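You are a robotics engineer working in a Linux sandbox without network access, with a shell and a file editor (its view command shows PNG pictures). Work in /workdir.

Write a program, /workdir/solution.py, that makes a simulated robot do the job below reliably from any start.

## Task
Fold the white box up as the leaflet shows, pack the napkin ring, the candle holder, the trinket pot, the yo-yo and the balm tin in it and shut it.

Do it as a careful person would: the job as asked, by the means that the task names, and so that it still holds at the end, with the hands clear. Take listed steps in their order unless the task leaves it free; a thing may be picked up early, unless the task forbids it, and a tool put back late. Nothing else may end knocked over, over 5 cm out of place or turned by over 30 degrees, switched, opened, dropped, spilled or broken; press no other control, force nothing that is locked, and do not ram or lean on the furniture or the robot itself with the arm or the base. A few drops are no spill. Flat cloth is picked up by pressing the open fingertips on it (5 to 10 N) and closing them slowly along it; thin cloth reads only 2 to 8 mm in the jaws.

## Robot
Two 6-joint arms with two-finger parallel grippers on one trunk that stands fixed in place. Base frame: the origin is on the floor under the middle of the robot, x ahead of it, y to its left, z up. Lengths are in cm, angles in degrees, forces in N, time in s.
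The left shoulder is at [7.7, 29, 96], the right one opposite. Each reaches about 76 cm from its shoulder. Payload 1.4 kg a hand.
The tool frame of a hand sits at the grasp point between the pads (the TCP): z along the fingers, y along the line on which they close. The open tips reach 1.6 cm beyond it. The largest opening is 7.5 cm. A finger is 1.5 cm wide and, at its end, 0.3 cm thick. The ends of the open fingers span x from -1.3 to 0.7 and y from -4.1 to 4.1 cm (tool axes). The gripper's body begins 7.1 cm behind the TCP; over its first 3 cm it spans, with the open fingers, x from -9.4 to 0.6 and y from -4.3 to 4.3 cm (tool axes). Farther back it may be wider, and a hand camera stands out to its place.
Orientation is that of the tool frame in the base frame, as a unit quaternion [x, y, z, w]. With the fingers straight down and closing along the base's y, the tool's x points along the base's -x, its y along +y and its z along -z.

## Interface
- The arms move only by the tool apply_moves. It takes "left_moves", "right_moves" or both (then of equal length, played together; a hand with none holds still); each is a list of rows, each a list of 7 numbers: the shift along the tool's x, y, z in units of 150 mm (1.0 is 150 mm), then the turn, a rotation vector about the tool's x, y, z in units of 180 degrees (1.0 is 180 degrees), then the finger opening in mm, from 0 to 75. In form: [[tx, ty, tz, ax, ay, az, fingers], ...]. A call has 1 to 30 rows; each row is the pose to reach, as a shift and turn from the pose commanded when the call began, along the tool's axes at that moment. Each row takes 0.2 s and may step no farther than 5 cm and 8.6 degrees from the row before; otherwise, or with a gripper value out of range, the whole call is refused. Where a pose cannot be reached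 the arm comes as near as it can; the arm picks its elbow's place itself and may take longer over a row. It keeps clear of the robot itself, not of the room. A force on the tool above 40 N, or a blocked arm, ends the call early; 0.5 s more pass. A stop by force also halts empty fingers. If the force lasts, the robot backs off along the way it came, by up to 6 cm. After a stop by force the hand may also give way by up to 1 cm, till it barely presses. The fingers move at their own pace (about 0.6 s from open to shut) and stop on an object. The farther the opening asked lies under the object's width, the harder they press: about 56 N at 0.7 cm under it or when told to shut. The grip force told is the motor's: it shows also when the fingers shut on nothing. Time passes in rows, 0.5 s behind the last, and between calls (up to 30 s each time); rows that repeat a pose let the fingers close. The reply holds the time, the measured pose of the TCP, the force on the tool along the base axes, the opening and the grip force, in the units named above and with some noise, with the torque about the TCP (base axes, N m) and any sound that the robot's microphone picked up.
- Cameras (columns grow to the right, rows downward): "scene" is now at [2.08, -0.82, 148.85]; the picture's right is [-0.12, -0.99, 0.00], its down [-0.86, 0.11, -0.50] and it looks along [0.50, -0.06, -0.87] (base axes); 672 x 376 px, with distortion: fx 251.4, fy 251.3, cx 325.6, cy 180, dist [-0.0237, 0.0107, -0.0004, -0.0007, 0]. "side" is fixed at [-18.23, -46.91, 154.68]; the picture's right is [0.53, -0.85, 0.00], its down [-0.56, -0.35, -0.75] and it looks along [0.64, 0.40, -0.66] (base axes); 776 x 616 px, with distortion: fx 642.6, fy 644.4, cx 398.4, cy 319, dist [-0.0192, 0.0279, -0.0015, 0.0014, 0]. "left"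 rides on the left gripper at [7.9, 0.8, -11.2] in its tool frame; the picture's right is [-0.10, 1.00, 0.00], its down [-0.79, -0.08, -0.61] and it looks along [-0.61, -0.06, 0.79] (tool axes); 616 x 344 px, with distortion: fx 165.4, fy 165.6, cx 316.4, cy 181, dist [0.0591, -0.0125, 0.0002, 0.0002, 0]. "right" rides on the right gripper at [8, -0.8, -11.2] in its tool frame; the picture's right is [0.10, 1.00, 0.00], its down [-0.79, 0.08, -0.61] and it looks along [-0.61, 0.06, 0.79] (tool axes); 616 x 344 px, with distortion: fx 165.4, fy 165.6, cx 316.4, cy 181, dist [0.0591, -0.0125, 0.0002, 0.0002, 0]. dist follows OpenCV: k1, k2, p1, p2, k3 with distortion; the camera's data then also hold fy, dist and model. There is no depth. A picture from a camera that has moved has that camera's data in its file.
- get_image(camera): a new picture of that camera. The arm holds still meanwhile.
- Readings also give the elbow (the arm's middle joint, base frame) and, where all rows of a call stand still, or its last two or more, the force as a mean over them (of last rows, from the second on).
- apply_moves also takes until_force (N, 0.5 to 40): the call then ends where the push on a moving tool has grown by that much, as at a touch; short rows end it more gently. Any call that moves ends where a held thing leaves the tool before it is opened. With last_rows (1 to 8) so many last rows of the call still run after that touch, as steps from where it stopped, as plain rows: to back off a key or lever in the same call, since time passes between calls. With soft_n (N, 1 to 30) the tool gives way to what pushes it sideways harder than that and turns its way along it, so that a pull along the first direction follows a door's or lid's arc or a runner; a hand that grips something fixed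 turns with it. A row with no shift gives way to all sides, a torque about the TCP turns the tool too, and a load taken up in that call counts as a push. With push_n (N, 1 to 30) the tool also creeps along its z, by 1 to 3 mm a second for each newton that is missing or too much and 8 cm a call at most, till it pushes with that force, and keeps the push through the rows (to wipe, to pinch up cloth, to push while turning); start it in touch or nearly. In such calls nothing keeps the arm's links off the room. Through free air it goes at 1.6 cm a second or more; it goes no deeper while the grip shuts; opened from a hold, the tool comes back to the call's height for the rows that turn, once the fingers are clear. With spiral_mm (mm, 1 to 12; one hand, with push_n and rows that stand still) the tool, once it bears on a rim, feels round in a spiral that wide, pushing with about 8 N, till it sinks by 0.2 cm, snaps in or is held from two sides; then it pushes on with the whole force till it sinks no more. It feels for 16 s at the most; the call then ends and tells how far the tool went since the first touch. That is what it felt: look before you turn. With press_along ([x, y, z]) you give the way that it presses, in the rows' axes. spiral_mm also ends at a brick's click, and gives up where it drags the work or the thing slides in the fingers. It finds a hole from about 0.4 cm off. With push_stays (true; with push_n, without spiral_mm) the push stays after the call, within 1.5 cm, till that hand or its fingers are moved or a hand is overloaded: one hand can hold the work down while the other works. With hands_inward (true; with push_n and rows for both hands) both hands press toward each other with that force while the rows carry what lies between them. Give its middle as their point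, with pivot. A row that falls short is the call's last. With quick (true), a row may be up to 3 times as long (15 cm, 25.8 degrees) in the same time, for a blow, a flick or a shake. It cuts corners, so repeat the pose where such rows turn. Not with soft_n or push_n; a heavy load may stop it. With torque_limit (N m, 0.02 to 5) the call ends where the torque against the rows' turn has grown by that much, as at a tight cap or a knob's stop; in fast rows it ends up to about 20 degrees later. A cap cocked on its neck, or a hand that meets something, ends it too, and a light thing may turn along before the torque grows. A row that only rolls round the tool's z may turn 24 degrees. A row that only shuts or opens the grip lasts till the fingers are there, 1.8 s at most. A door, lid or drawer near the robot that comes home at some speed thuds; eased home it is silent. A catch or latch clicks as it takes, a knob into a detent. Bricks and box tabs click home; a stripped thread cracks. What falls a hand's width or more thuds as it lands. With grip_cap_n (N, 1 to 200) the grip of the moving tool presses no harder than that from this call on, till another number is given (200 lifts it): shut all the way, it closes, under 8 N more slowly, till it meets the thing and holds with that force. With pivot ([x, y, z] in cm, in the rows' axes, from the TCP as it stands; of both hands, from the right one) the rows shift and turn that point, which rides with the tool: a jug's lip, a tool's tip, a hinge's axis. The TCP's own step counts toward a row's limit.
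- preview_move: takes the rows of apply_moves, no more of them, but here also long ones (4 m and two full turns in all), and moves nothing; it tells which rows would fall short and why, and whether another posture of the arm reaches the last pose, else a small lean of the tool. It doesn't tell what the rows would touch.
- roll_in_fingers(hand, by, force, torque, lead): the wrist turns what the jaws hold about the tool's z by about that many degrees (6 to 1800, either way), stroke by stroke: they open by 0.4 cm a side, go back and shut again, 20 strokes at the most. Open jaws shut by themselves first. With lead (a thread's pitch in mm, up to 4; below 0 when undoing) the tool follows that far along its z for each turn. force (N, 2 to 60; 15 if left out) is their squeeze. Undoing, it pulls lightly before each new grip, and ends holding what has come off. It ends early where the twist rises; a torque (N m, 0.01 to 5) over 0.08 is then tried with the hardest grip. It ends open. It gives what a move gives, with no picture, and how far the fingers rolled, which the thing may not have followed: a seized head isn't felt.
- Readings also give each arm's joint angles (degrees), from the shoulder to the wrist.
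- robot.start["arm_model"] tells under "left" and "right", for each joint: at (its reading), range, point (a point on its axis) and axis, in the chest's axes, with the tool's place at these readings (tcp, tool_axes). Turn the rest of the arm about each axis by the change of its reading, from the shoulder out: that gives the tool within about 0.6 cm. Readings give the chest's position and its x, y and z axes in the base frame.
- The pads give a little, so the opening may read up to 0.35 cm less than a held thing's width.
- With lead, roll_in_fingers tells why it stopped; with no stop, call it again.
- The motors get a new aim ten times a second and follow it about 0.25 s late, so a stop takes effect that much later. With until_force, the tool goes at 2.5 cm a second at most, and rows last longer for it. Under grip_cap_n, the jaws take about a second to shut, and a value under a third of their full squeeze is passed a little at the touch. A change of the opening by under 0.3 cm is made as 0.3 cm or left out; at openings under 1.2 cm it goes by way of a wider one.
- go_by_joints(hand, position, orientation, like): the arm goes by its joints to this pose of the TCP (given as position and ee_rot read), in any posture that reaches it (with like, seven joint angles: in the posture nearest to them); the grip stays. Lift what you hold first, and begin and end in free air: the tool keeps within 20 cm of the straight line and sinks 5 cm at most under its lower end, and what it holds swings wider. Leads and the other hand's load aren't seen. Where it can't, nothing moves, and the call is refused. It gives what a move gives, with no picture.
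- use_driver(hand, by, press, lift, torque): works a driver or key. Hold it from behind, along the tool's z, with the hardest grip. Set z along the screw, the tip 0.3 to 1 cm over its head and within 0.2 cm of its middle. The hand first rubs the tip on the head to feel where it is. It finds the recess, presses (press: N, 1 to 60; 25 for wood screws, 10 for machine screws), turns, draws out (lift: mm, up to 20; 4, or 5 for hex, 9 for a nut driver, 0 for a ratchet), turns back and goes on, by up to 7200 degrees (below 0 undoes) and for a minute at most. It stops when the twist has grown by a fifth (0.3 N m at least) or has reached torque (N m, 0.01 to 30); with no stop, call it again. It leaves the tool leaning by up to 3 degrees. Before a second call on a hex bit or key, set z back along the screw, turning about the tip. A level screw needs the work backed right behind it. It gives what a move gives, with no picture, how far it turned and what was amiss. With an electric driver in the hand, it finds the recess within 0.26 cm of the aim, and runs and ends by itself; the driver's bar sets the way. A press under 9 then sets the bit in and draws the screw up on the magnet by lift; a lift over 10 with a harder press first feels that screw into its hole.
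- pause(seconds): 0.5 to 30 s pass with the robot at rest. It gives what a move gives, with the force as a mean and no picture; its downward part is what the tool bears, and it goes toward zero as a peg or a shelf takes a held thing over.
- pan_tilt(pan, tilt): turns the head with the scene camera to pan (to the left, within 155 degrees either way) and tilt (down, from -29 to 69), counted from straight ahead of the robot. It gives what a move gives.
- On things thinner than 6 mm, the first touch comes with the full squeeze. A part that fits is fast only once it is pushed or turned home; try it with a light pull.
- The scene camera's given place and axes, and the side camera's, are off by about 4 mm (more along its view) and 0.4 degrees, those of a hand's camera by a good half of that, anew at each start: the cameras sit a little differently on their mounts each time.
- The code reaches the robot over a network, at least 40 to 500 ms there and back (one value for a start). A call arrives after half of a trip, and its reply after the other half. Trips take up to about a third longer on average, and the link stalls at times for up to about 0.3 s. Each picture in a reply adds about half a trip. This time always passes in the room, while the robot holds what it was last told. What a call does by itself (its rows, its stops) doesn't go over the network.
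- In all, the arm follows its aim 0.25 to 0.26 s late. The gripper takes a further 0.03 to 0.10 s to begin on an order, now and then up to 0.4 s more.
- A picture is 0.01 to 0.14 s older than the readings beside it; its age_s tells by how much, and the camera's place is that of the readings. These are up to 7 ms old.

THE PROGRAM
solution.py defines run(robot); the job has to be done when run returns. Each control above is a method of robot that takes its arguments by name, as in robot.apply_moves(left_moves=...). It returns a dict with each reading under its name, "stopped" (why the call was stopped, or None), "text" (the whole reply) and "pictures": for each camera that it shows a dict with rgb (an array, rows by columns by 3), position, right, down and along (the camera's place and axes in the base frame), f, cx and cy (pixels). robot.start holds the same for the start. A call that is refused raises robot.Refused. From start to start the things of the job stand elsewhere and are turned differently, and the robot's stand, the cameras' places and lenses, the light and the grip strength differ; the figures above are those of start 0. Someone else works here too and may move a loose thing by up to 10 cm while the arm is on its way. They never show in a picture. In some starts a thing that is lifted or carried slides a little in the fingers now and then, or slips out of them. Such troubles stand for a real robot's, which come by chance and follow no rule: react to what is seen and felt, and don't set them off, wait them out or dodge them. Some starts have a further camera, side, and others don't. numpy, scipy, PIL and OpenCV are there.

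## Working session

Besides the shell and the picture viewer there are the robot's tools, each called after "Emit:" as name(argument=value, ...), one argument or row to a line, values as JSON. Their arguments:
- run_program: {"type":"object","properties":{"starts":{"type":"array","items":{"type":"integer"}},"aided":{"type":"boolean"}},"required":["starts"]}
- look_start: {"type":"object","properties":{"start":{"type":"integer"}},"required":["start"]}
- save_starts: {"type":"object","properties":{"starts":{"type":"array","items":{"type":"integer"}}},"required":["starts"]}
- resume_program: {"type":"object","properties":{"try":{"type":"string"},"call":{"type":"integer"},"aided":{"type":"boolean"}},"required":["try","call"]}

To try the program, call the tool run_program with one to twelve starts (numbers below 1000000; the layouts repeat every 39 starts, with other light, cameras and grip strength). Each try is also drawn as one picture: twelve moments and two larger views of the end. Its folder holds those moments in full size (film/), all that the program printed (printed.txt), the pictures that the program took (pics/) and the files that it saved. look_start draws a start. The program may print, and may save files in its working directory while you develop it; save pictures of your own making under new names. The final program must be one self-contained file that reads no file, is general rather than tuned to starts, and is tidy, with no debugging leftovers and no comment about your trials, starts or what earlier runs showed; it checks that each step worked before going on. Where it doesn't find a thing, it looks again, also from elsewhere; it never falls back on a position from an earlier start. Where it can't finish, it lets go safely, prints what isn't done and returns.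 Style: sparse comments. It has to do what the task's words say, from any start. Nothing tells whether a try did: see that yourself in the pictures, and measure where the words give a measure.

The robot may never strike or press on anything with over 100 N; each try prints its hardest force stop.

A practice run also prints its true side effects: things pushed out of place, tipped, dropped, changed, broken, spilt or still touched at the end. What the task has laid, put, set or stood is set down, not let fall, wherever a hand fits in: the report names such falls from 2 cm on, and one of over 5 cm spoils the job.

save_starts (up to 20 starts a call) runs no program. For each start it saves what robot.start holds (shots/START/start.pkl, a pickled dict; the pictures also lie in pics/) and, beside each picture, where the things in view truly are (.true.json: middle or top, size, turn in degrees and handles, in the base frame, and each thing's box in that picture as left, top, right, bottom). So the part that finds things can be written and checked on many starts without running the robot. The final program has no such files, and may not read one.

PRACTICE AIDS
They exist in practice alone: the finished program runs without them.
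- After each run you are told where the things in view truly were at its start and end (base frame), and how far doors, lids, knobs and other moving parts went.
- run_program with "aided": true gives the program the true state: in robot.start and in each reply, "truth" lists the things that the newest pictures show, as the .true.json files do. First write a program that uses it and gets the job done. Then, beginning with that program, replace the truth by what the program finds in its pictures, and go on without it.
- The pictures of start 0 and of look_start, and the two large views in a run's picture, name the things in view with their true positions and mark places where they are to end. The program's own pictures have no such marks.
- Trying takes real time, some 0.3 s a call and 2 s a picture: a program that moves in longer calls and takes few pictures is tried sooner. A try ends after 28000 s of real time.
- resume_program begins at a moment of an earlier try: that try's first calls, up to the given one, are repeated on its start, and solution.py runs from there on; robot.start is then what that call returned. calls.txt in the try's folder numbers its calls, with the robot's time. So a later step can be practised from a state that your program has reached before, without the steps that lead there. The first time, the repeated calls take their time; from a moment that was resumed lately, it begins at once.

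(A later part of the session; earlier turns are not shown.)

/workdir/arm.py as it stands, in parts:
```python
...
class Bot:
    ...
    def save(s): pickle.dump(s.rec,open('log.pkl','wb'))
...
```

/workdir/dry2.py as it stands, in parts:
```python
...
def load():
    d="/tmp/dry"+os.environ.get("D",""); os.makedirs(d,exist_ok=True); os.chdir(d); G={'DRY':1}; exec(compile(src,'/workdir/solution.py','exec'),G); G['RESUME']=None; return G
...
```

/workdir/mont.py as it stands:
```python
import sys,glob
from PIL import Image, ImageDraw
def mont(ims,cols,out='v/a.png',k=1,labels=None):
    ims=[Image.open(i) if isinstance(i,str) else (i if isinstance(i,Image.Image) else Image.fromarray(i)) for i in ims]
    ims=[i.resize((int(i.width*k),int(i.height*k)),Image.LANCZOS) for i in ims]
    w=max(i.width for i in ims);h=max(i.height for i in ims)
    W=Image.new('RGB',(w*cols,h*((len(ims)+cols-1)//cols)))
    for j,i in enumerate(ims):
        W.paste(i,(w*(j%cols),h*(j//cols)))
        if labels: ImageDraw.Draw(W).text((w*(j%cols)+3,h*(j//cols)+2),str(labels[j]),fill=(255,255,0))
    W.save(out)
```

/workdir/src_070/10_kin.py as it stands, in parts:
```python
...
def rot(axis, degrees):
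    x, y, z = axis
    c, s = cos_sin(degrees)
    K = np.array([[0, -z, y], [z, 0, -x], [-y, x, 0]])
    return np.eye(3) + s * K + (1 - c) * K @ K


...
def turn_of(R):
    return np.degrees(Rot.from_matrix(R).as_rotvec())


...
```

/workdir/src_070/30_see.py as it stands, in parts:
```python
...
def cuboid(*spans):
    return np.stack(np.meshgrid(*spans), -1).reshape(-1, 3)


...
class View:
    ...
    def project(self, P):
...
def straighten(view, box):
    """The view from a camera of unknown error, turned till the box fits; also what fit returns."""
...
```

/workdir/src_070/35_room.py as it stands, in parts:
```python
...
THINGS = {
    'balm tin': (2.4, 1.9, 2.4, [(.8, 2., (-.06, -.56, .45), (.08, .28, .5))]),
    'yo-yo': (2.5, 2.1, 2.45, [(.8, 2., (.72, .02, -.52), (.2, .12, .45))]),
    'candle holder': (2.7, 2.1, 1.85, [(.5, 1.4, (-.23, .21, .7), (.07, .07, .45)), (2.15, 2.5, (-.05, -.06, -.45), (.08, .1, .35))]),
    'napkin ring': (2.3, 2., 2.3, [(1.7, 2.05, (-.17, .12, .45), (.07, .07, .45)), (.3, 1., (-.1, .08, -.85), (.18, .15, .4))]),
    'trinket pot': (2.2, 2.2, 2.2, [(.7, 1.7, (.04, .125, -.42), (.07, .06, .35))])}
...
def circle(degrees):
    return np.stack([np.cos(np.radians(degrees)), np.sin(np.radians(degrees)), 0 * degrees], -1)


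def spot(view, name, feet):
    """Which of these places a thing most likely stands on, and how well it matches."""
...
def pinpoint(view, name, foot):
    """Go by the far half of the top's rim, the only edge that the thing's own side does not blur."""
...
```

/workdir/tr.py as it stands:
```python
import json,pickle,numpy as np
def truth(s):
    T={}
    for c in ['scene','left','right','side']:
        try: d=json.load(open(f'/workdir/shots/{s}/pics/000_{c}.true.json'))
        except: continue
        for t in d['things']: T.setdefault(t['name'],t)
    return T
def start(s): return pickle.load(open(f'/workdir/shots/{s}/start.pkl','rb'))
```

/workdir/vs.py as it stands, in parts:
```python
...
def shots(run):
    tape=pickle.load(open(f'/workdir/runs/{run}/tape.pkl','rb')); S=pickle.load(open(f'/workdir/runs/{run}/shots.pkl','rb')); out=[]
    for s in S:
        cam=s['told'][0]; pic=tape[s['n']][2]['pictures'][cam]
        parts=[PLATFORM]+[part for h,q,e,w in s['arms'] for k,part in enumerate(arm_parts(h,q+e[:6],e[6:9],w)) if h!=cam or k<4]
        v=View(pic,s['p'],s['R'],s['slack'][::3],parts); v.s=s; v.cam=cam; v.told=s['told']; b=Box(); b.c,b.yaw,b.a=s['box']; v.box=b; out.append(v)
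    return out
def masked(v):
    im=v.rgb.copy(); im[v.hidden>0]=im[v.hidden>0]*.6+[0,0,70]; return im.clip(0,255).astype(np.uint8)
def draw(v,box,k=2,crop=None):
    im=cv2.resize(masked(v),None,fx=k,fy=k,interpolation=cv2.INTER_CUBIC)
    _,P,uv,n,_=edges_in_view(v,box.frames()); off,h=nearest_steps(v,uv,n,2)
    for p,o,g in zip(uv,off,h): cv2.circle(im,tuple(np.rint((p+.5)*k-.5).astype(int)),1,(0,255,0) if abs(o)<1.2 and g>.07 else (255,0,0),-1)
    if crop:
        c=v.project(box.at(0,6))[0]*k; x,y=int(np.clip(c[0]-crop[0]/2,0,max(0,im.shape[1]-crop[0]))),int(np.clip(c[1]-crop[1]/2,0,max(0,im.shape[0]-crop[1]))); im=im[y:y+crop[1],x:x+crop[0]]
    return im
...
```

```bash
cd /workdir && sed -n 13,79p src/35_room.py; cat src/10_kin.py | sed -n 1,60p; cat > t12.py <<'EOF'
from vs import *
V=[v for v in shots('071_start34') if v.s['n'] in (72,74,133,48)]
ims=[]
for v in V:
    name='yo-yo' if v.s['n']==48 else 'balm tin'
    t=v.s['T'][name]; c=np.array([*t['centre'][:2],74])+[1.3,2.1,0]
    near=c+cuboid(np.arange(-6,6,.4),np.arange(-6,6,.4),[0.])
    f,sc=spot(v,name,near); g=pinpoint(v,name,f); print(v.s['n'],v.p,c,f,sc,g, v.s['arms'][1][1], v.s['arms'][1][2])
    k=5; im=cv2.resize(masked(v),None,fx=k,fy=k,interpolation=cv2.INTER_CUBIC)
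    for p,col in ((g,(255,0,0)),(c,(0,255,0))):
        for P in p+Z*THINGS[name][1]+THINGS[name][0]*circle(np.arange(0,360,10)):
            uv=v.project(P)[0]; cv2.circle(im,tuple(np.rint((uv+.5)*k-.5).astype(int).ravel()),1,col,-1)
    u=(v.project(c)[0].ravel()*k).astype(int); ims.append(im[max(0,u[1]-200):u[1]+120,u[0]-200:u[0]+200])
import PIL.Image as I
I.fromarray(np.hstack(ims)).save('v/a.png')
EOF
python3 t12.py
```

```text
    return np.stack([np.cos(np.radians(degrees)), np.sin(np.radians(degrees)), 0 * degrees], -1)


def spot(view, name, feet):
    """Which of these places a thing most likely stands on, and how well it matches."""
    _, height, _, rings = THINGS[name]
    score, level = np.ones(len(feet)), 0
    for low, high, tint, spread in rings:
        ring = (np.linspace(low, high, 3)[:, None, None] * circle(np.arange(0, 360, 30.))).reshape(-1, 3)
        tints, ok = view.tints(feet[:, None] + Z * height + ring)
        like = np.sum(np.sqrt(likeness(tints - level, tint, spread)) * ok, 1) / np.maximum(ok.sum(1), .7 * len(ring))
        score = np.minimum(score, like ** 2)
        level = tints.mean(1, keepdims=True) * Z
    return feet[score.argmax()], score.max()


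def pinpoint(view, name, foot):
    """Go by the far half of the top's rim, the only edge that the thing's own side does not blur."""
    _, height, rim, rings = THINGS[name]
    away = foot - view.p
    arc = circle(np.degrees(np.arctan2(away[1], away[0])) + np.arange(-100, 101, 8.))
    gap = max(.15, 1.1 * np.linalg.norm(away) / view.f[0])
    near = foot + cuboid(np.arange(-1.2, 1.21, .08), np.arange(-1.2, 1.21, .08), [0.])
    (inside, ok), (outside, ok_too) = (view.tints(near[:, None] + Z * height + arc * r) for r in (rim - gap, rim + gap))
    way = unit(np.multiply(rings[0][2], [1, 1, .15]))
    edge = np.sum(np.sqrt(np.clip((inside - outside) @ way, 0, .6)) * ok * ok_too, 1)
    return near[edge.argmax()] if (ok & ok_too).mean() > .6 else foot


class Room:
    """Where there is bare table, and how far the leaflet lets a hand go."""

    def __init__(self, view, box):
        self.xs, self.ys = np.arange(10, 90, .5), np.arange(-55, 60, .5)
        grid = np.stack(np.meshgrid(self.xs, self.ys, [TABLE], indexing='ij'), -1)[:, :, 0]
        tints, ok = view.tints(grid)
        like = likeness(tints, 0, (.1, .1, .9))
        blank = box.distance(grid.reshape(-1, 3)).reshape(like.shape) < 1
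        disc = cv2.getStructuringElement(cv2.MORPH_ELLIPSE, (19, 19))
        top = cv2.morphologyEx(((like > .4) & ok | blank).astype(np.uint8), cv2.MORPH_OPEN, np.ones((5, 5), np.uint8))
        top = cv2.morphologyEx(cv2.morphologyEx(top, cv2.MORPH_CLOSE, disc), cv2.MORPH_OPEN, disc)
        labels = cv2.connectedComponents(top)[1]
        top = labels == labels[self.cell(box.c)]
        self.inland = distance_transform_edt(top) / 2
        beyond = ~top & ok & (self.xs[:, None] > 42)
        self.far = np.where(top.any(0) & beyond.any(0), self.xs[beyond.argmax(0)], 90)
        self.right = self.ys[np.argmax(top.sum(0) > 60)]
        self.far[self.ys < self.right + 4] = 90
        near_top = (distance_transform_edt(~top) < 8) & (self.xs[:, None] < self.far - 1) & (self.ys < 40)
        self.feet = grid[near_top]

    def cell(self, P):
        return tuple(np.clip(np.rint((P[..., k] - axis[0]) * 2).astype(int), 0, len(axis) - 1) for k, axis in enumerate((self.xs, self.ys)))

    def to_leaflet(self, P):
        aside = np.arange(-6, 7)
        ahead = self.far[self.cell(P[:, None] + aside[:, None] * Y)[1]] + (P[:, 2:] - TABLE) * LEAFLET_LEAN - P[:, :1]
        return np.maximum(.9 * ahead, abs(aside)).min()

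    def gap(self, parts):
        """The least distance of an arm from leaflet, platform and table; the fingers may touch the table."""
        hand = np.concatenate(parts[:6])
        platform = np.maximum(0, np.c_[hand[:, 0] - 17.3, abs(hand[:, 1]) - 45.5, abs(hand[:, 2] - 86.5) - 3])
        return min(self.to_leaflet(np.concatenate(parts[:6] + parts[8:])), np.linalg.norm(platform, axis=1).min(),
                   np.concatenate(parts[2:6])[:, 2].min() - TABLE + 1)


# ---------------------------------------------------------------- kinematics

SIDE = {'left': 1, 'right': -1}
LIMITS = np.array([[-148, 173], [-88, 118], [25, 175], [-87, 87], [2, 178], [-118, 118.]])
FLANGE = np.array([[0, 0, 1.], [0, 1, 0], [-1, 0, 0]])
TIP = Z * 1.6


def unit(v):
    return np.asarray(v, float) / np.linalg.norm(v)


def cos_sin(degrees):
    return math.cos(math.radians(degrees)), math.sin(math.radians(degrees))


def rot(axis, degrees):
    x, y, z = axis
    c, s = cos_sin(degrees)
    K = np.array([[0, -z, y], [z, 0, -x], [-y, x, 0]])
    return np.eye(3) + s * K + (1 - c) * K @ K


def turned(vector):
    return Rot.from_rotvec(np.radians(vector)).as_matrix()


def turn_of(R):
    return np.degrees(Rot.from_matrix(R).as_rotvec())


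def lean(azimuth, tilt=0.):
    """Fingers down, tipped toward azimuth with the camera on the low side; they close across it."""
    return rot(Z, azimuth) @ rot(Y, -tilt) @ np.diag([-1., 1, -1])


def roll(degrees, tilt=0.):
    """Fingers closing along y, their tips swung toward +y."""
    return rot(X, degrees) @ lean(0, tilt)


def chain(hand, q):
    """The TCP's pose, and each joint's place and axis."""
    s = SIDE[hand]
    A = rot(Z, -s * q[0])
    B, C, D = (A @ rot(Y, a) for a in (q[1], q[1] + q[2] - 90, q[1] + q[2] + q[3] - 90))
    E = D @ rot(Z, s * (q[4] - 90)) @ rot(X, -s * q[5])
    base = np.array([6, 30. * s, 96])
    joints = np.cumsum([base, A[:, 0] * 2, B[:, 2] * 26.4, C @ [24.5, 0, 6], D[:, 0] * 7.4, np.zeros(3)], 0)
    axes = np.array([-s * Z, A[:, 1], A[:, 1], A[:, 1], s * D[:, 2], -s * E[:, 0]])
    return joints[5] + E @ [16.63, 0, -4.4], E @ FLANGE, joints, axes


def fk(hand, q):
    return chain(hand, q)[:2]


def ik(hand, p, R):
    s = SIDE[hand]
    w = p - R @ [4.4, 0, 16.63] - [6, 30 * s, 96]
48 [44.72 -8.3  89.47] [56.  -0.8 74. ] [56.4 -0.8 74. ] 0.7571979955044523 [56.48 -1.04 74.  ] [27.39 57.32 55.11 43.22 88.45 -0.46] [ 2.21 -0.67 -0.6  -7.09  1.2  -0.21 -1.26 -0.14  0.09  0.02  0.14  0.2   0.02 -0.07 -0.05]
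72 [46.8   0.47 85.92] [58.5  9.8 74. ] [57.3  9.  74. ] 0.9135387815035103 [57.06  8.84 74.  ] [34.43 66.46 45.31 30.26 87.89  0.43] [ 2.21 -0.67 -0.6  -7.09  1.2  -0.21 -1.26 -0.14  0.09  0.02  0.14  0.2   0.02 -0.07 -0.05]
74 [45.52 -0.54 85.46] [58.5  9.8 74. ] [58.5 10.2 74. ] 0.9039844003525515 [58.98 10.44 74.  ] [34.36 60.49 58.36 23.19 87.85  0.38] [ 2.21 -0.67 -0.6  -7.09  1.2  -0.21 -1.26 -0.14  0.09  0.02  0.14  0.2   0.02 -0.07 -0.05]
133 [46.42 -0.11 85.96] [59.8 10.6 74. ] [59.8 11.  74. ] 0.8942364504130604 [60.2  11.24 74.  ] [34.29 63.22 51.25 26.79 88.28 -0.13] [ 2.21 -0.67 -0.6  -7.09  1.2  -0.21 -1.26 -0.14  0.09  0.02  0.14  0.2   0.02 -0.07 -0.05]
```

View /workdir/v/a.png

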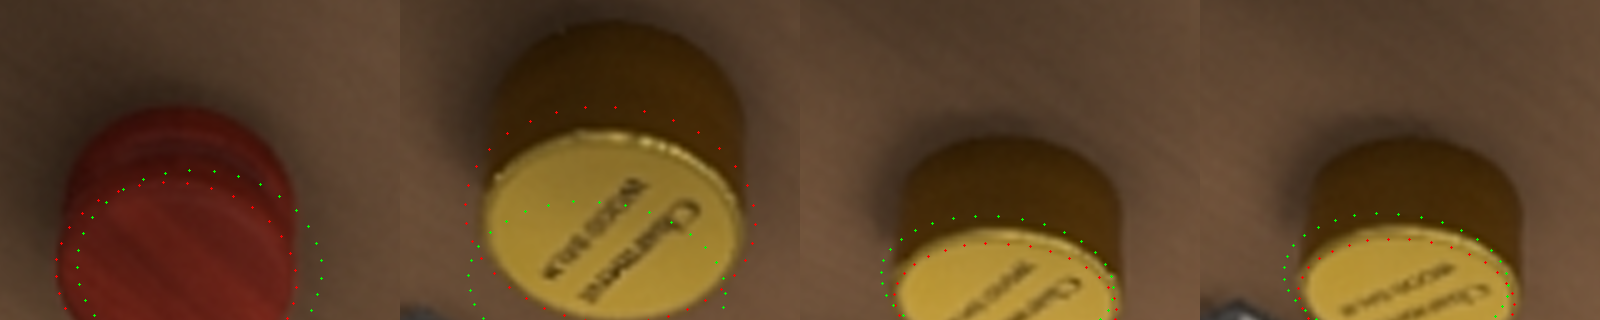

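```bash
cd /workdir && cat > t12.py <<'EOF'
from vs import *
V=[v for v in shots('071_start34') if v.s['n'] in (72,74,120,133)]
import PIL.Image as I
ims=[draw(v,v.box,1) for v in V]
I.fromarray(np.vstack([np.hstack(ims[:2]),np.hstack(ims[2:])])).save('v/a.png')
tape=pickle.load(open('runs/071_start34/tape.pkl','rb'))
for n in (71,73,119,121,122,132,134):
    r=tape[n][2]; print(n,tape[n][0],r.get('right_position'),r.get('right_joint angles'),r.get('right_wrist_force'),r.get('right_torque'),r.get('right_elbow'),r.get('time_s'),r['stopped'], len(tape[n][1].get('right_moves',[])))
print(tape[0][2]['arm_model']['right'])
EOF
python3 t12.py
```

```text
71 apply_moves [57.18, 5.86, 81.39] [34.4, 66.5, 0.0, 45.3, 30.2, 87.9, 0.4] [2.5, 1.1, 1.1] [-0.01, 0.05, 0.02] [27.59, -15.18, 106.51] 120.5 None 10
73 apply_moves [55.69, 4.76, 80.8] [34.4, 60.5, 0.0, 58.3, 23.2, 87.8, 0.4] [-2.6, -2.5, -1.5] [-0.05, 0.05, 0.0] [26.61, -15.89, 109.01] 122.2 None 3
119 apply_moves [57.12, 5.65, 80.81] [34.5, 66.6, 0.0, 46.2, 29.6, 88.3, -0.2] [7.4, 4.8, -0.8] [-0.01, 0.08, -0.02] [27.61, -15.2, 106.49] 200.4 None 24
121 apply_moves [56.11, 4.91, 75.27] [34.4, 67.0, 0.0, 58.8, 16.0, 88.2, -0.3] [3.3, 2.1, 1.3] [-0.07, 0.07, -0.05] [27.71, -15.09, 106.31] 202.4 None 5
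122 apply_moves [56.3, 4.98, 73.24] [34.3, 69.6, 0.0, 58.6, 13.1, 88.1, -0.3] [-0.1, -0.2, 2.3] [-0.04, 0.04, -0.04] [28.09, -14.89, 105.19] 203.9 None 4
132 apply_moves [56.91, 5.31, 81.72] [34.3, 63.3, 0.0, 51.2, 26.9, 88.4, -0.1] [-1.4, -0.9, 1.6] [0.02, -0.02, -0.03] [27.1, -15.62, 107.91] 227.6 None 24
134 apply_moves [58.71, 6.67, 74.42] [34.4, 84.4, 0.0, 24.5, 34.6, 88.4, 0.0] [6.2, 4.6, -2.3] [-0.08, 0.08, -0.07] [29.29, -14.0, 98.59] 229.9 None 6
{'at': [41.13, 11.44, 0.0, 85.46, 83.62, 89.67, 40.58], 'range': [[-148.0, 173.0], [-88.0, 118.0], [0.0, 0.0], [2.0, 175.0], [-88.0, 88.0], [2.0, 178.0], [-118.0, 118.0]], 'point': [[6.0, -30.0, -4.09], [7.5, -28.68, 0.0], [7.5, -28.68, 0.0], [11.45, -25.24, 25.88], [30.31, -8.77, 28.89], [33.24, -6.21, 21.45], [30.23, -8.82, 17.96]], 'axis': [[0.0, 0.0, 1.0], [-0.6577, 0.7532, 0.0], [0.0, 0.0, 0.0], [-0.6577, 0.7532, 0.0], [-0.6577, 0.7532, 0.0], [-0.7532, -0.6577, 0.009], [-0.0106, -0.0016, -0.9999]], 'slides': [False, False, False, False, False, False, False], 'tcp': [25.69, -8.88, 4.91], 'tool_axes': [[-0.9999, -0.0095, 0.0106], [-0.0095, 1.0, -0.0015], [-0.0106, -0.0016, -0.9999]]}
```

View /workdir/v/a.png

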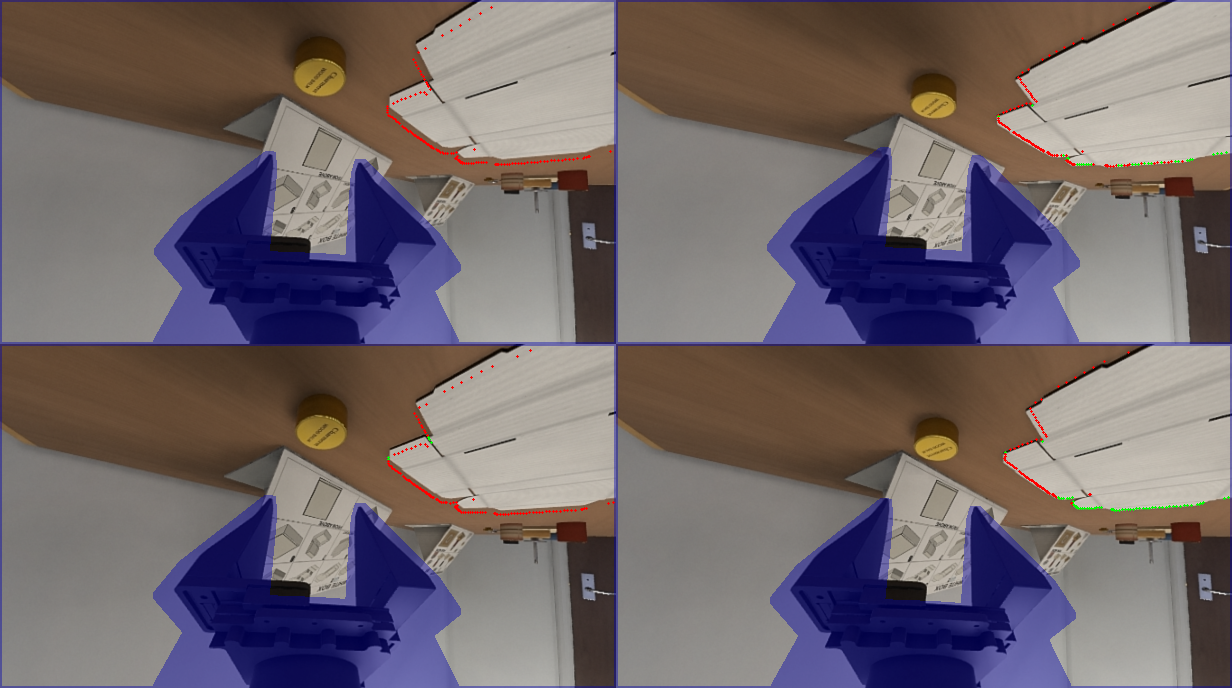

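```bash
cd /workdir && cat > t12.py <<'EOF'
from vs import *
V=[v for v in shots('071_start34') if v.cam=='right' and v.s['n']>30]
tape=pickle.load(open('runs/071_start34/tape.pkl','rb'))
for v in V:
    w,share,count,H=straighten(copy.copy(v),v.box)
    r=tape[v.s['n']-1][2]
    print(v.s['n'],round(share,2),count,'dp',w.p-v.p,'dR',turn_of(w.R@v.R.T)@rot(Z,37),v.told[1],r['right_wrist_force'],tape[v.s['n']][2]['pictures']['right']['age_s'])
for n in (71,119,132):
    m=np.array(tape[n][1]['right_moves']); print(n); print(m[-5:,:6]*[15,15,15,180,180,180])
EOF
python3 t12.py; grep -n "def straighten" -A22 src/30_see.py
```

```text
36 0.97 127 dp [ 0.04  0.25 -0.02] dR [ 0.04 -0.4   0.05] [ 45.53  19.1  116.5   30.88  88.21  -0.98] [-3.0, -2.8, 0.9] 0.041
48 0.99 160 dp [-0.22  0.22 -0.24] dR [ 0.21 -0.15  0.32] [27.39 57.32 55.11 43.22 88.45 -0.46] [-2.3, -0.6, 1.4] 0.038
60 1.0 201 dp [-0.07  0.17 -0.09] dR [-0.02 -0.17  0.13] [40.32 48.65 68.68 48.79 88.35 -1.13] [-5.8, -4.3, 0.4] 0.021
72 0.99 151 dp [0.09 0.11 0.31] dR [ 0.15 -1.36 -0.  ] [34.43 66.46 45.31 30.26 87.89  0.43] [2.5, 1.1, 1.1] 0.04
74 0.99 159 dp [-0.16 -0.07 -0.29] dR [0.1  0.1  0.05] [34.36 60.49 58.36 23.19 87.85  0.38] [-2.6, -2.5, -1.5] 0.04
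84 0.99 151 dp [-0.02  0.16  0.27] dR [ 0.08 -1.38 -0.16] [34.42 66.1  46.25 29.48 88.14 -0.16] [1.9, 1.3, 1.3] 0.048
86 0.99 161 dp [-0.32  0.03 -0.33] dR [ 0.05  0.15 -0.02] [34.22 60.64 57.88 23.31 88.02 -0.31] [0.8, -0.5, -2.1] 0.02
96 0.99 150 dp [0.07 0.14 0.37] dR [ 0.1  -1.49 -0.17] [34.33 66.61 45.57 29.77 88.11 -0.39] [2.6, 2.9, 0.7] 0.017
98 0.99 165 dp [-0.2  -0.11 -0.29] dR [ 0.03  0.14 -0.19] [34.33 60.28 58.46 23.6  88.09 -0.47] [-1.1, -1.0, -1.5] 0.028
108 0.99 150 dp [0.14 0.26 0.46] dR [ 0.1  -1.77 -0.1 ] [34.4  66.86 45.23 30.15 88.25 -0.18] [5.4, 3.7, 0.1] 0.045
110 0.99 164 dp [-0.44 -0.14 -0.41] dR [ 0.01  0.54 -0.05] [34.28 58.6  61.56 21.84 88.26 -0.23] [-2.9, -2.4, 0.0] 0.046
120 0.99 151 dp [-0.02  0.14  0.16] dR [ 0.08 -1.16 -0.16] [34.46 66.62 46.14 29.62 88.32 -0.27] [7.4, 4.8, -0.8] 0.027
133 0.99 154 dp [-0.35 -0.14 -0.23] dR [ 0.1  -0.07 -0.15] [34.29 63.22 51.25 26.79 88.28 -0.13] [-1.4, -0.9, 1.6] 0.031
147 0.99 154 dp [-0.37 -0.14 -0.26] dR [ 0.06 -0.13 -0.19] [34.35 63.72 50.49 26.97 88.36 -0.37] [-1.0, -0.3, 1.9] 0.024
71
[[-16.17   0.7    5.93  -0.6  -18.99  -0.42]
 [-18.9    0.78   6.86  -0.66 -22.11  -0.6 ]
 [-21.23   0.87   7.9   -0.72 -24.23  -0.75]
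 [-21.23   0.87   7.9   -0.72 -24.23  -0.75]
 [-21.23   0.87   7.9   -0.72 -24.23  -0.75]]
119
[[ -9.35  52.24  19.56 -16.27 -28.38 -51.16]
 [ -9.87  55.01  20.56 -17.43 -29.74 -53.71]
 [-10.39  57.79  21.56 -18.61 -31.09 -56.27]
 [-10.39  57.79  21.56 -18.61 -31.09 -56.27]
 [-10.39  57.79  21.56 -18.61 -31.09 -56.27]]
132
[[ -9.16  51.75  19.47 -16.37 -28.63 -51.04]
 [ -9.61  54.4   20.51 -17.39 -29.75 -53.61]
 [-10.12  57.15  21.5  -18.57 -31.11 -56.16]
 [-10.12  57.15  21.5  -18.57 -31.11 -56.16]
 [-10.12  57.15  21.5  -18.57 -31.11 -56.16]]
260:def straighten(view, box):
261-    """The view from a camera of unknown error, turned till the box fits; also what fit returns."""
262-    soft = np.clip(cv2.GaussianBlur(view.pale, (0, 0), 2.5) / .35, 0, 1)
263-    turns = cuboid(np.arange(-12, 12.1, 1.5), np.arange(-12, 12.1, 1.5), np.arange(-9, 10, 3)) @ view.R.T
264-    _, P, uv, n, _ = edges_in_view(view, box.frames(), masked=False)
265-    pick = np.flatnonzero((abs(uv - view.centre) < view.centre + 40).all(1))[::3]
266-    pivot = view.p + view.R[:, 1] * 8
267-    uv, ok = view.shows((P[pick] - pivot) @ turned(turns) + pivot)
268-    score = np.sum((view.sample(uv - 5 * n[pick], soft) - view.sample(uv + 5 * n[pick], soft) - .15) * ok, 1) / (ok.sum(1) + 20)
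269-    best = None
270-    for turn in [np.zeros(3), *turns[np.argsort(-score)[:24:2]]]:
271-        trial = copy.copy(view)
272-        trial.slack = np.repeat([1.5, 4.], 3)
273-        trial.nudge(np.r_[(turned(turn) - np.eye(3)) @ (view.p - pivot), turn])
274-        result = trial, *fit([trial], copy.deepcopy(box), np.r_[.01, .01, .01, np.full(14, .2)], [14, 11, 9, 6, 4, 3, 2, 2])
275-        if best is None or result[1] > best[1]:
276-            best = result
277-        if best[1] > .88:
278-            break
279-    return best
280-
281-
```

```bash
cd /workdir && for s in 25 28 29 33; do grep -B5 -A7 'is not in the fingers' runs/071_start$s/log.txt | grep -E 'pick|right|grip|FAIL|scene' | grep -v look | cut -c1-170 | awk 'NR<=4 || 1' | head -9; echo; done; for s in 26 35; do grep -B7 -A3 'passed its limit' runs/071_start$s/log.txt | cut -c1-230 | head -14; echo; done
```

```text
   #34 scene napkin ring [ 61.08 -10.24  74.  ] 0.58 err [0.68 1.56] in box [ 13.77 -34.21   0.9 ] tilt 0
   #34 scene trinket pot [28.92 -6.58 74.  ] 0.77 err [0.42 0.52] in box [-16.83 -24.04   1.  ] tilt 0
== pick napkin ring right 20 32 #34 t=49 real=63
   #36 right napkin ring [ 60.72 -10.36  74.  ] 0.65 err [0.32 1.44] in box [ 13.77 -34.21   0.9 ] tilt 0
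     gripped | r [ 13.54 -34.33   0.92] e[-0.12  0.01 -0.08] F[-1.4, -0.4, 1.9] w0.0 26.6 
  FAILED Moved('the napkin ring is not in the fingers')
   #47 scene balm tin [ 52.32 -13.98  74.  ] 0.84 err [1.02 0.92] in box [  4.27 -35.68   0.8 ] tilt 0
   #47 scene yo-yo [44.74 -3.08 74.  ] 0.93 err [0.34 1.02] in box [ -0.65 -23.85   1.  ] tilt 0
   #47 scene candle holder [ 31.4  -29.08  74.  ] 0.70 err [1.4  0.32] in box [-19.23 -46.26   0.9 ] tilt 0

== pick balm tin right 29 33 #368 t=622 real=845
   #370 right balm tin [46.88 -6.88 74.  ] 0.94 err [-0.52  0.02] in box [  8.06 -14.66   0.8 ] tilt 0
     gripped | r [  7.8  -14.8    0.82] e[-0.12  0.04 -0.08] F[-0.8, -0.5, 1.2] w0.0 0.1 
  FAILED Moved('the balm tin is not in the fingers')
   #383 scene balm tin [ 52.08 -10.32  74.  ] 0.86 err [-0.22  0.08] in box [ 13.02 -18.08   0.8 ] tilt 0
== pick balm tin right 23 33 #383 t=652 real=874
   #385 right balm tin [ 51.72 -10.36  74.  ] 0.93 err [-0.58  0.04] in box [ 13.02 -18.08   0.8 ] tilt 0
     gripped | r [ 13.06 -18.2    0.92] e[ 0.17 -0.03  0.02] F[-4.8, -1.8, 2.3] w4.66 9.5 

   #34 scene napkin ring [29.08  2.   74.  ] 0.76 err [-0.52 -0.2 ] in box [-16.49 -18.19   0.9 ] tilt 0
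   #34 scene trinket pot [ 53.66 -15.92  74.  ] 0.70 err [-0.64 -0.52] in box [  8.52 -35.36   1.  ] tilt 0
== pick yo-yo right 63 22 #34 t=48 real=68
   #36 right yo-yo [27.54 -5.96 74.  ] 0.79 err [-0.56 -0.16] in box [-17.85 -26.22   1.  ] tilt 0
     gripped | r [-18.26 -26.06   1.1 ] e[-0.04  0.03  0.  ] F[-1.2, -0.4, 1.0] w0.0 0.0 
  FAILED Moved('the yo-yo is not in the fingers')
   #47 scene balm tin [ 43.5  -12.16  74.  ] 0.84 err [-0.3  -0.56] in box [ -2.05 -31.74   0.8 ] tilt 0
   #47 scene yo-yo [22.58 -2.34 74.  ] 0.80 err [-0.42 -0.24] in box [-23.01 -22.61   1.  ] tilt 0
   #47 scene candle holder [ 27.42 -18.34  74.  ] 0.70 err [-0.58 -0.34] in box [-17.73 -38.42   0.9 ] tilt 0

== pick napkin ring right 36 21 #460 t=888 real=1129
   #462 right napkin ring [37.3  -7.46 74.  ] 0.64 err [0.2  0.84] in box [ -1.6  -17.17   0.9 ] tilt 0
     gripped | r [ -1.73 -17.27   0.76] e[ 0.16 -0.01 -0.24] F[1.2, 1.1, -0.4] w0.0 27.1 
  FAILED Moved('the napkin ring is not in the fingers')
   #475 scene napkin ring [ 36.76 -16.26  74.  ] 0.67 err [0.66 1.14] in box [ -2.28 -26.3    0.9 ] tilt 0

     reckoned 18 side R 17.0 | l [11.59 -0.2   7.37] e[ 0.35 -0.2   0.1 ] F[-8.2, 1.4, 0.8] w7.45 0.1 
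== pry side L #204 t=312 real=419
   #207 look l 0.99/130 moved 0.14 [40.28 17.3 ] 1.1 err [-0.32 -0.2 ] 0.1
     shut side L 1.2 | l [-10.41   0.14  -0.11] e[-0.53  0.14 -0.25] F[-1.1, -3.1, 21.3] w5.21 9.8 
     15 side L 0.9 | l [-9.92 -0.08  0.6 ] e[-0.15 -0.08 -0.37] F[0.6, 1.4, 9.4] w3.13 0.0 
     reckoned 3 side L 0.9 | l [-11.05  -0.17   7.14] e[-0.06 -0.17 -0.13] F[2.9, -3.0, -1.4] w7.51 0.0 
   #216 look l 0.98/127 moved 0.74 [39.62 17.12] 0.9 err [-0.28 -0.18] -0.1
  !! stopped in row 2 (left hand): the force on the tool passed its limit at 40 N (the readings are from after the stop); the commanded pose is now the measured one
  FAILED Blocked('stopped in row 2 (left hand): the force on the tool passed its limit at 40 N (the readings are from after the stop); the commanded pose is now the measured one')
   #229 look s 1.00/298 moved 0.38 [39.48 17.13] -0.0 err [-0.32 -0.17] -0.0
== pry side L #229 t=354 real=469
   #231 look l 0.99/129 moved 0.06 [39.46 17.11] -0.1 err [-0.34 -0.19] -0.1

     shut side R 0.2 | l [10.25 -0.14 -0.31] e[ 0.12 -0.14 -0.45] F[-1.4, 1.8, 16.1] w4.91 10.5 
     15 side R 18.7 | l [ 9.99 -0.14  0.52] e[ 0.11 -0.14 -0.42] F[2.5, 0.7, 18.9] w4.86 7.9 
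     30 side R 34.1 | l [ 9.63 -0.08  1.15] e[-0.   -0.08 -0.38] F[0.4, 1.0, 19.2] w4.7 7.5 
     44 side R 47.9 | l [ 9.15 -0.01  1.64] e[-0.12 -0.01 -0.37] F[-4.6, 1.2, 20.1] w4.7 6.6 
     reckoned 18 side R 17.6 | l [11.31 -0.    7.3 ] e[ 0.07 -0.    0.02] F[-6.9, 3.0, -0.5] w7.48 0.0 
== pry side L #205 t=316 real=418
   #208 look l 0.99/131 moved 0.24 [38.46 17.74] -0.6 err [-0.04  0.14] 0.4
  !! stopped in row 6 (left hand): the force on the tool passed its limit at 40 N (the readings are from after the stop); the commanded pose is now the measured one
  FAILED Blocked('stopped in row 6 (left hand): the force on the tool passed its limit at 40 N (the readings are from after the stop); the commanded pose is now the measured one')
   #221 look s 1.00/298 moved 0.78 [39.07 17.95] -1.2 err [-0.03  0.25] -0.2
== pry side L #221 t=344 real=452
   #223 look l 0.99/131 moved 0.07 [39.1  17.98] -1.1 err [-0.    0.28] -0.1
```

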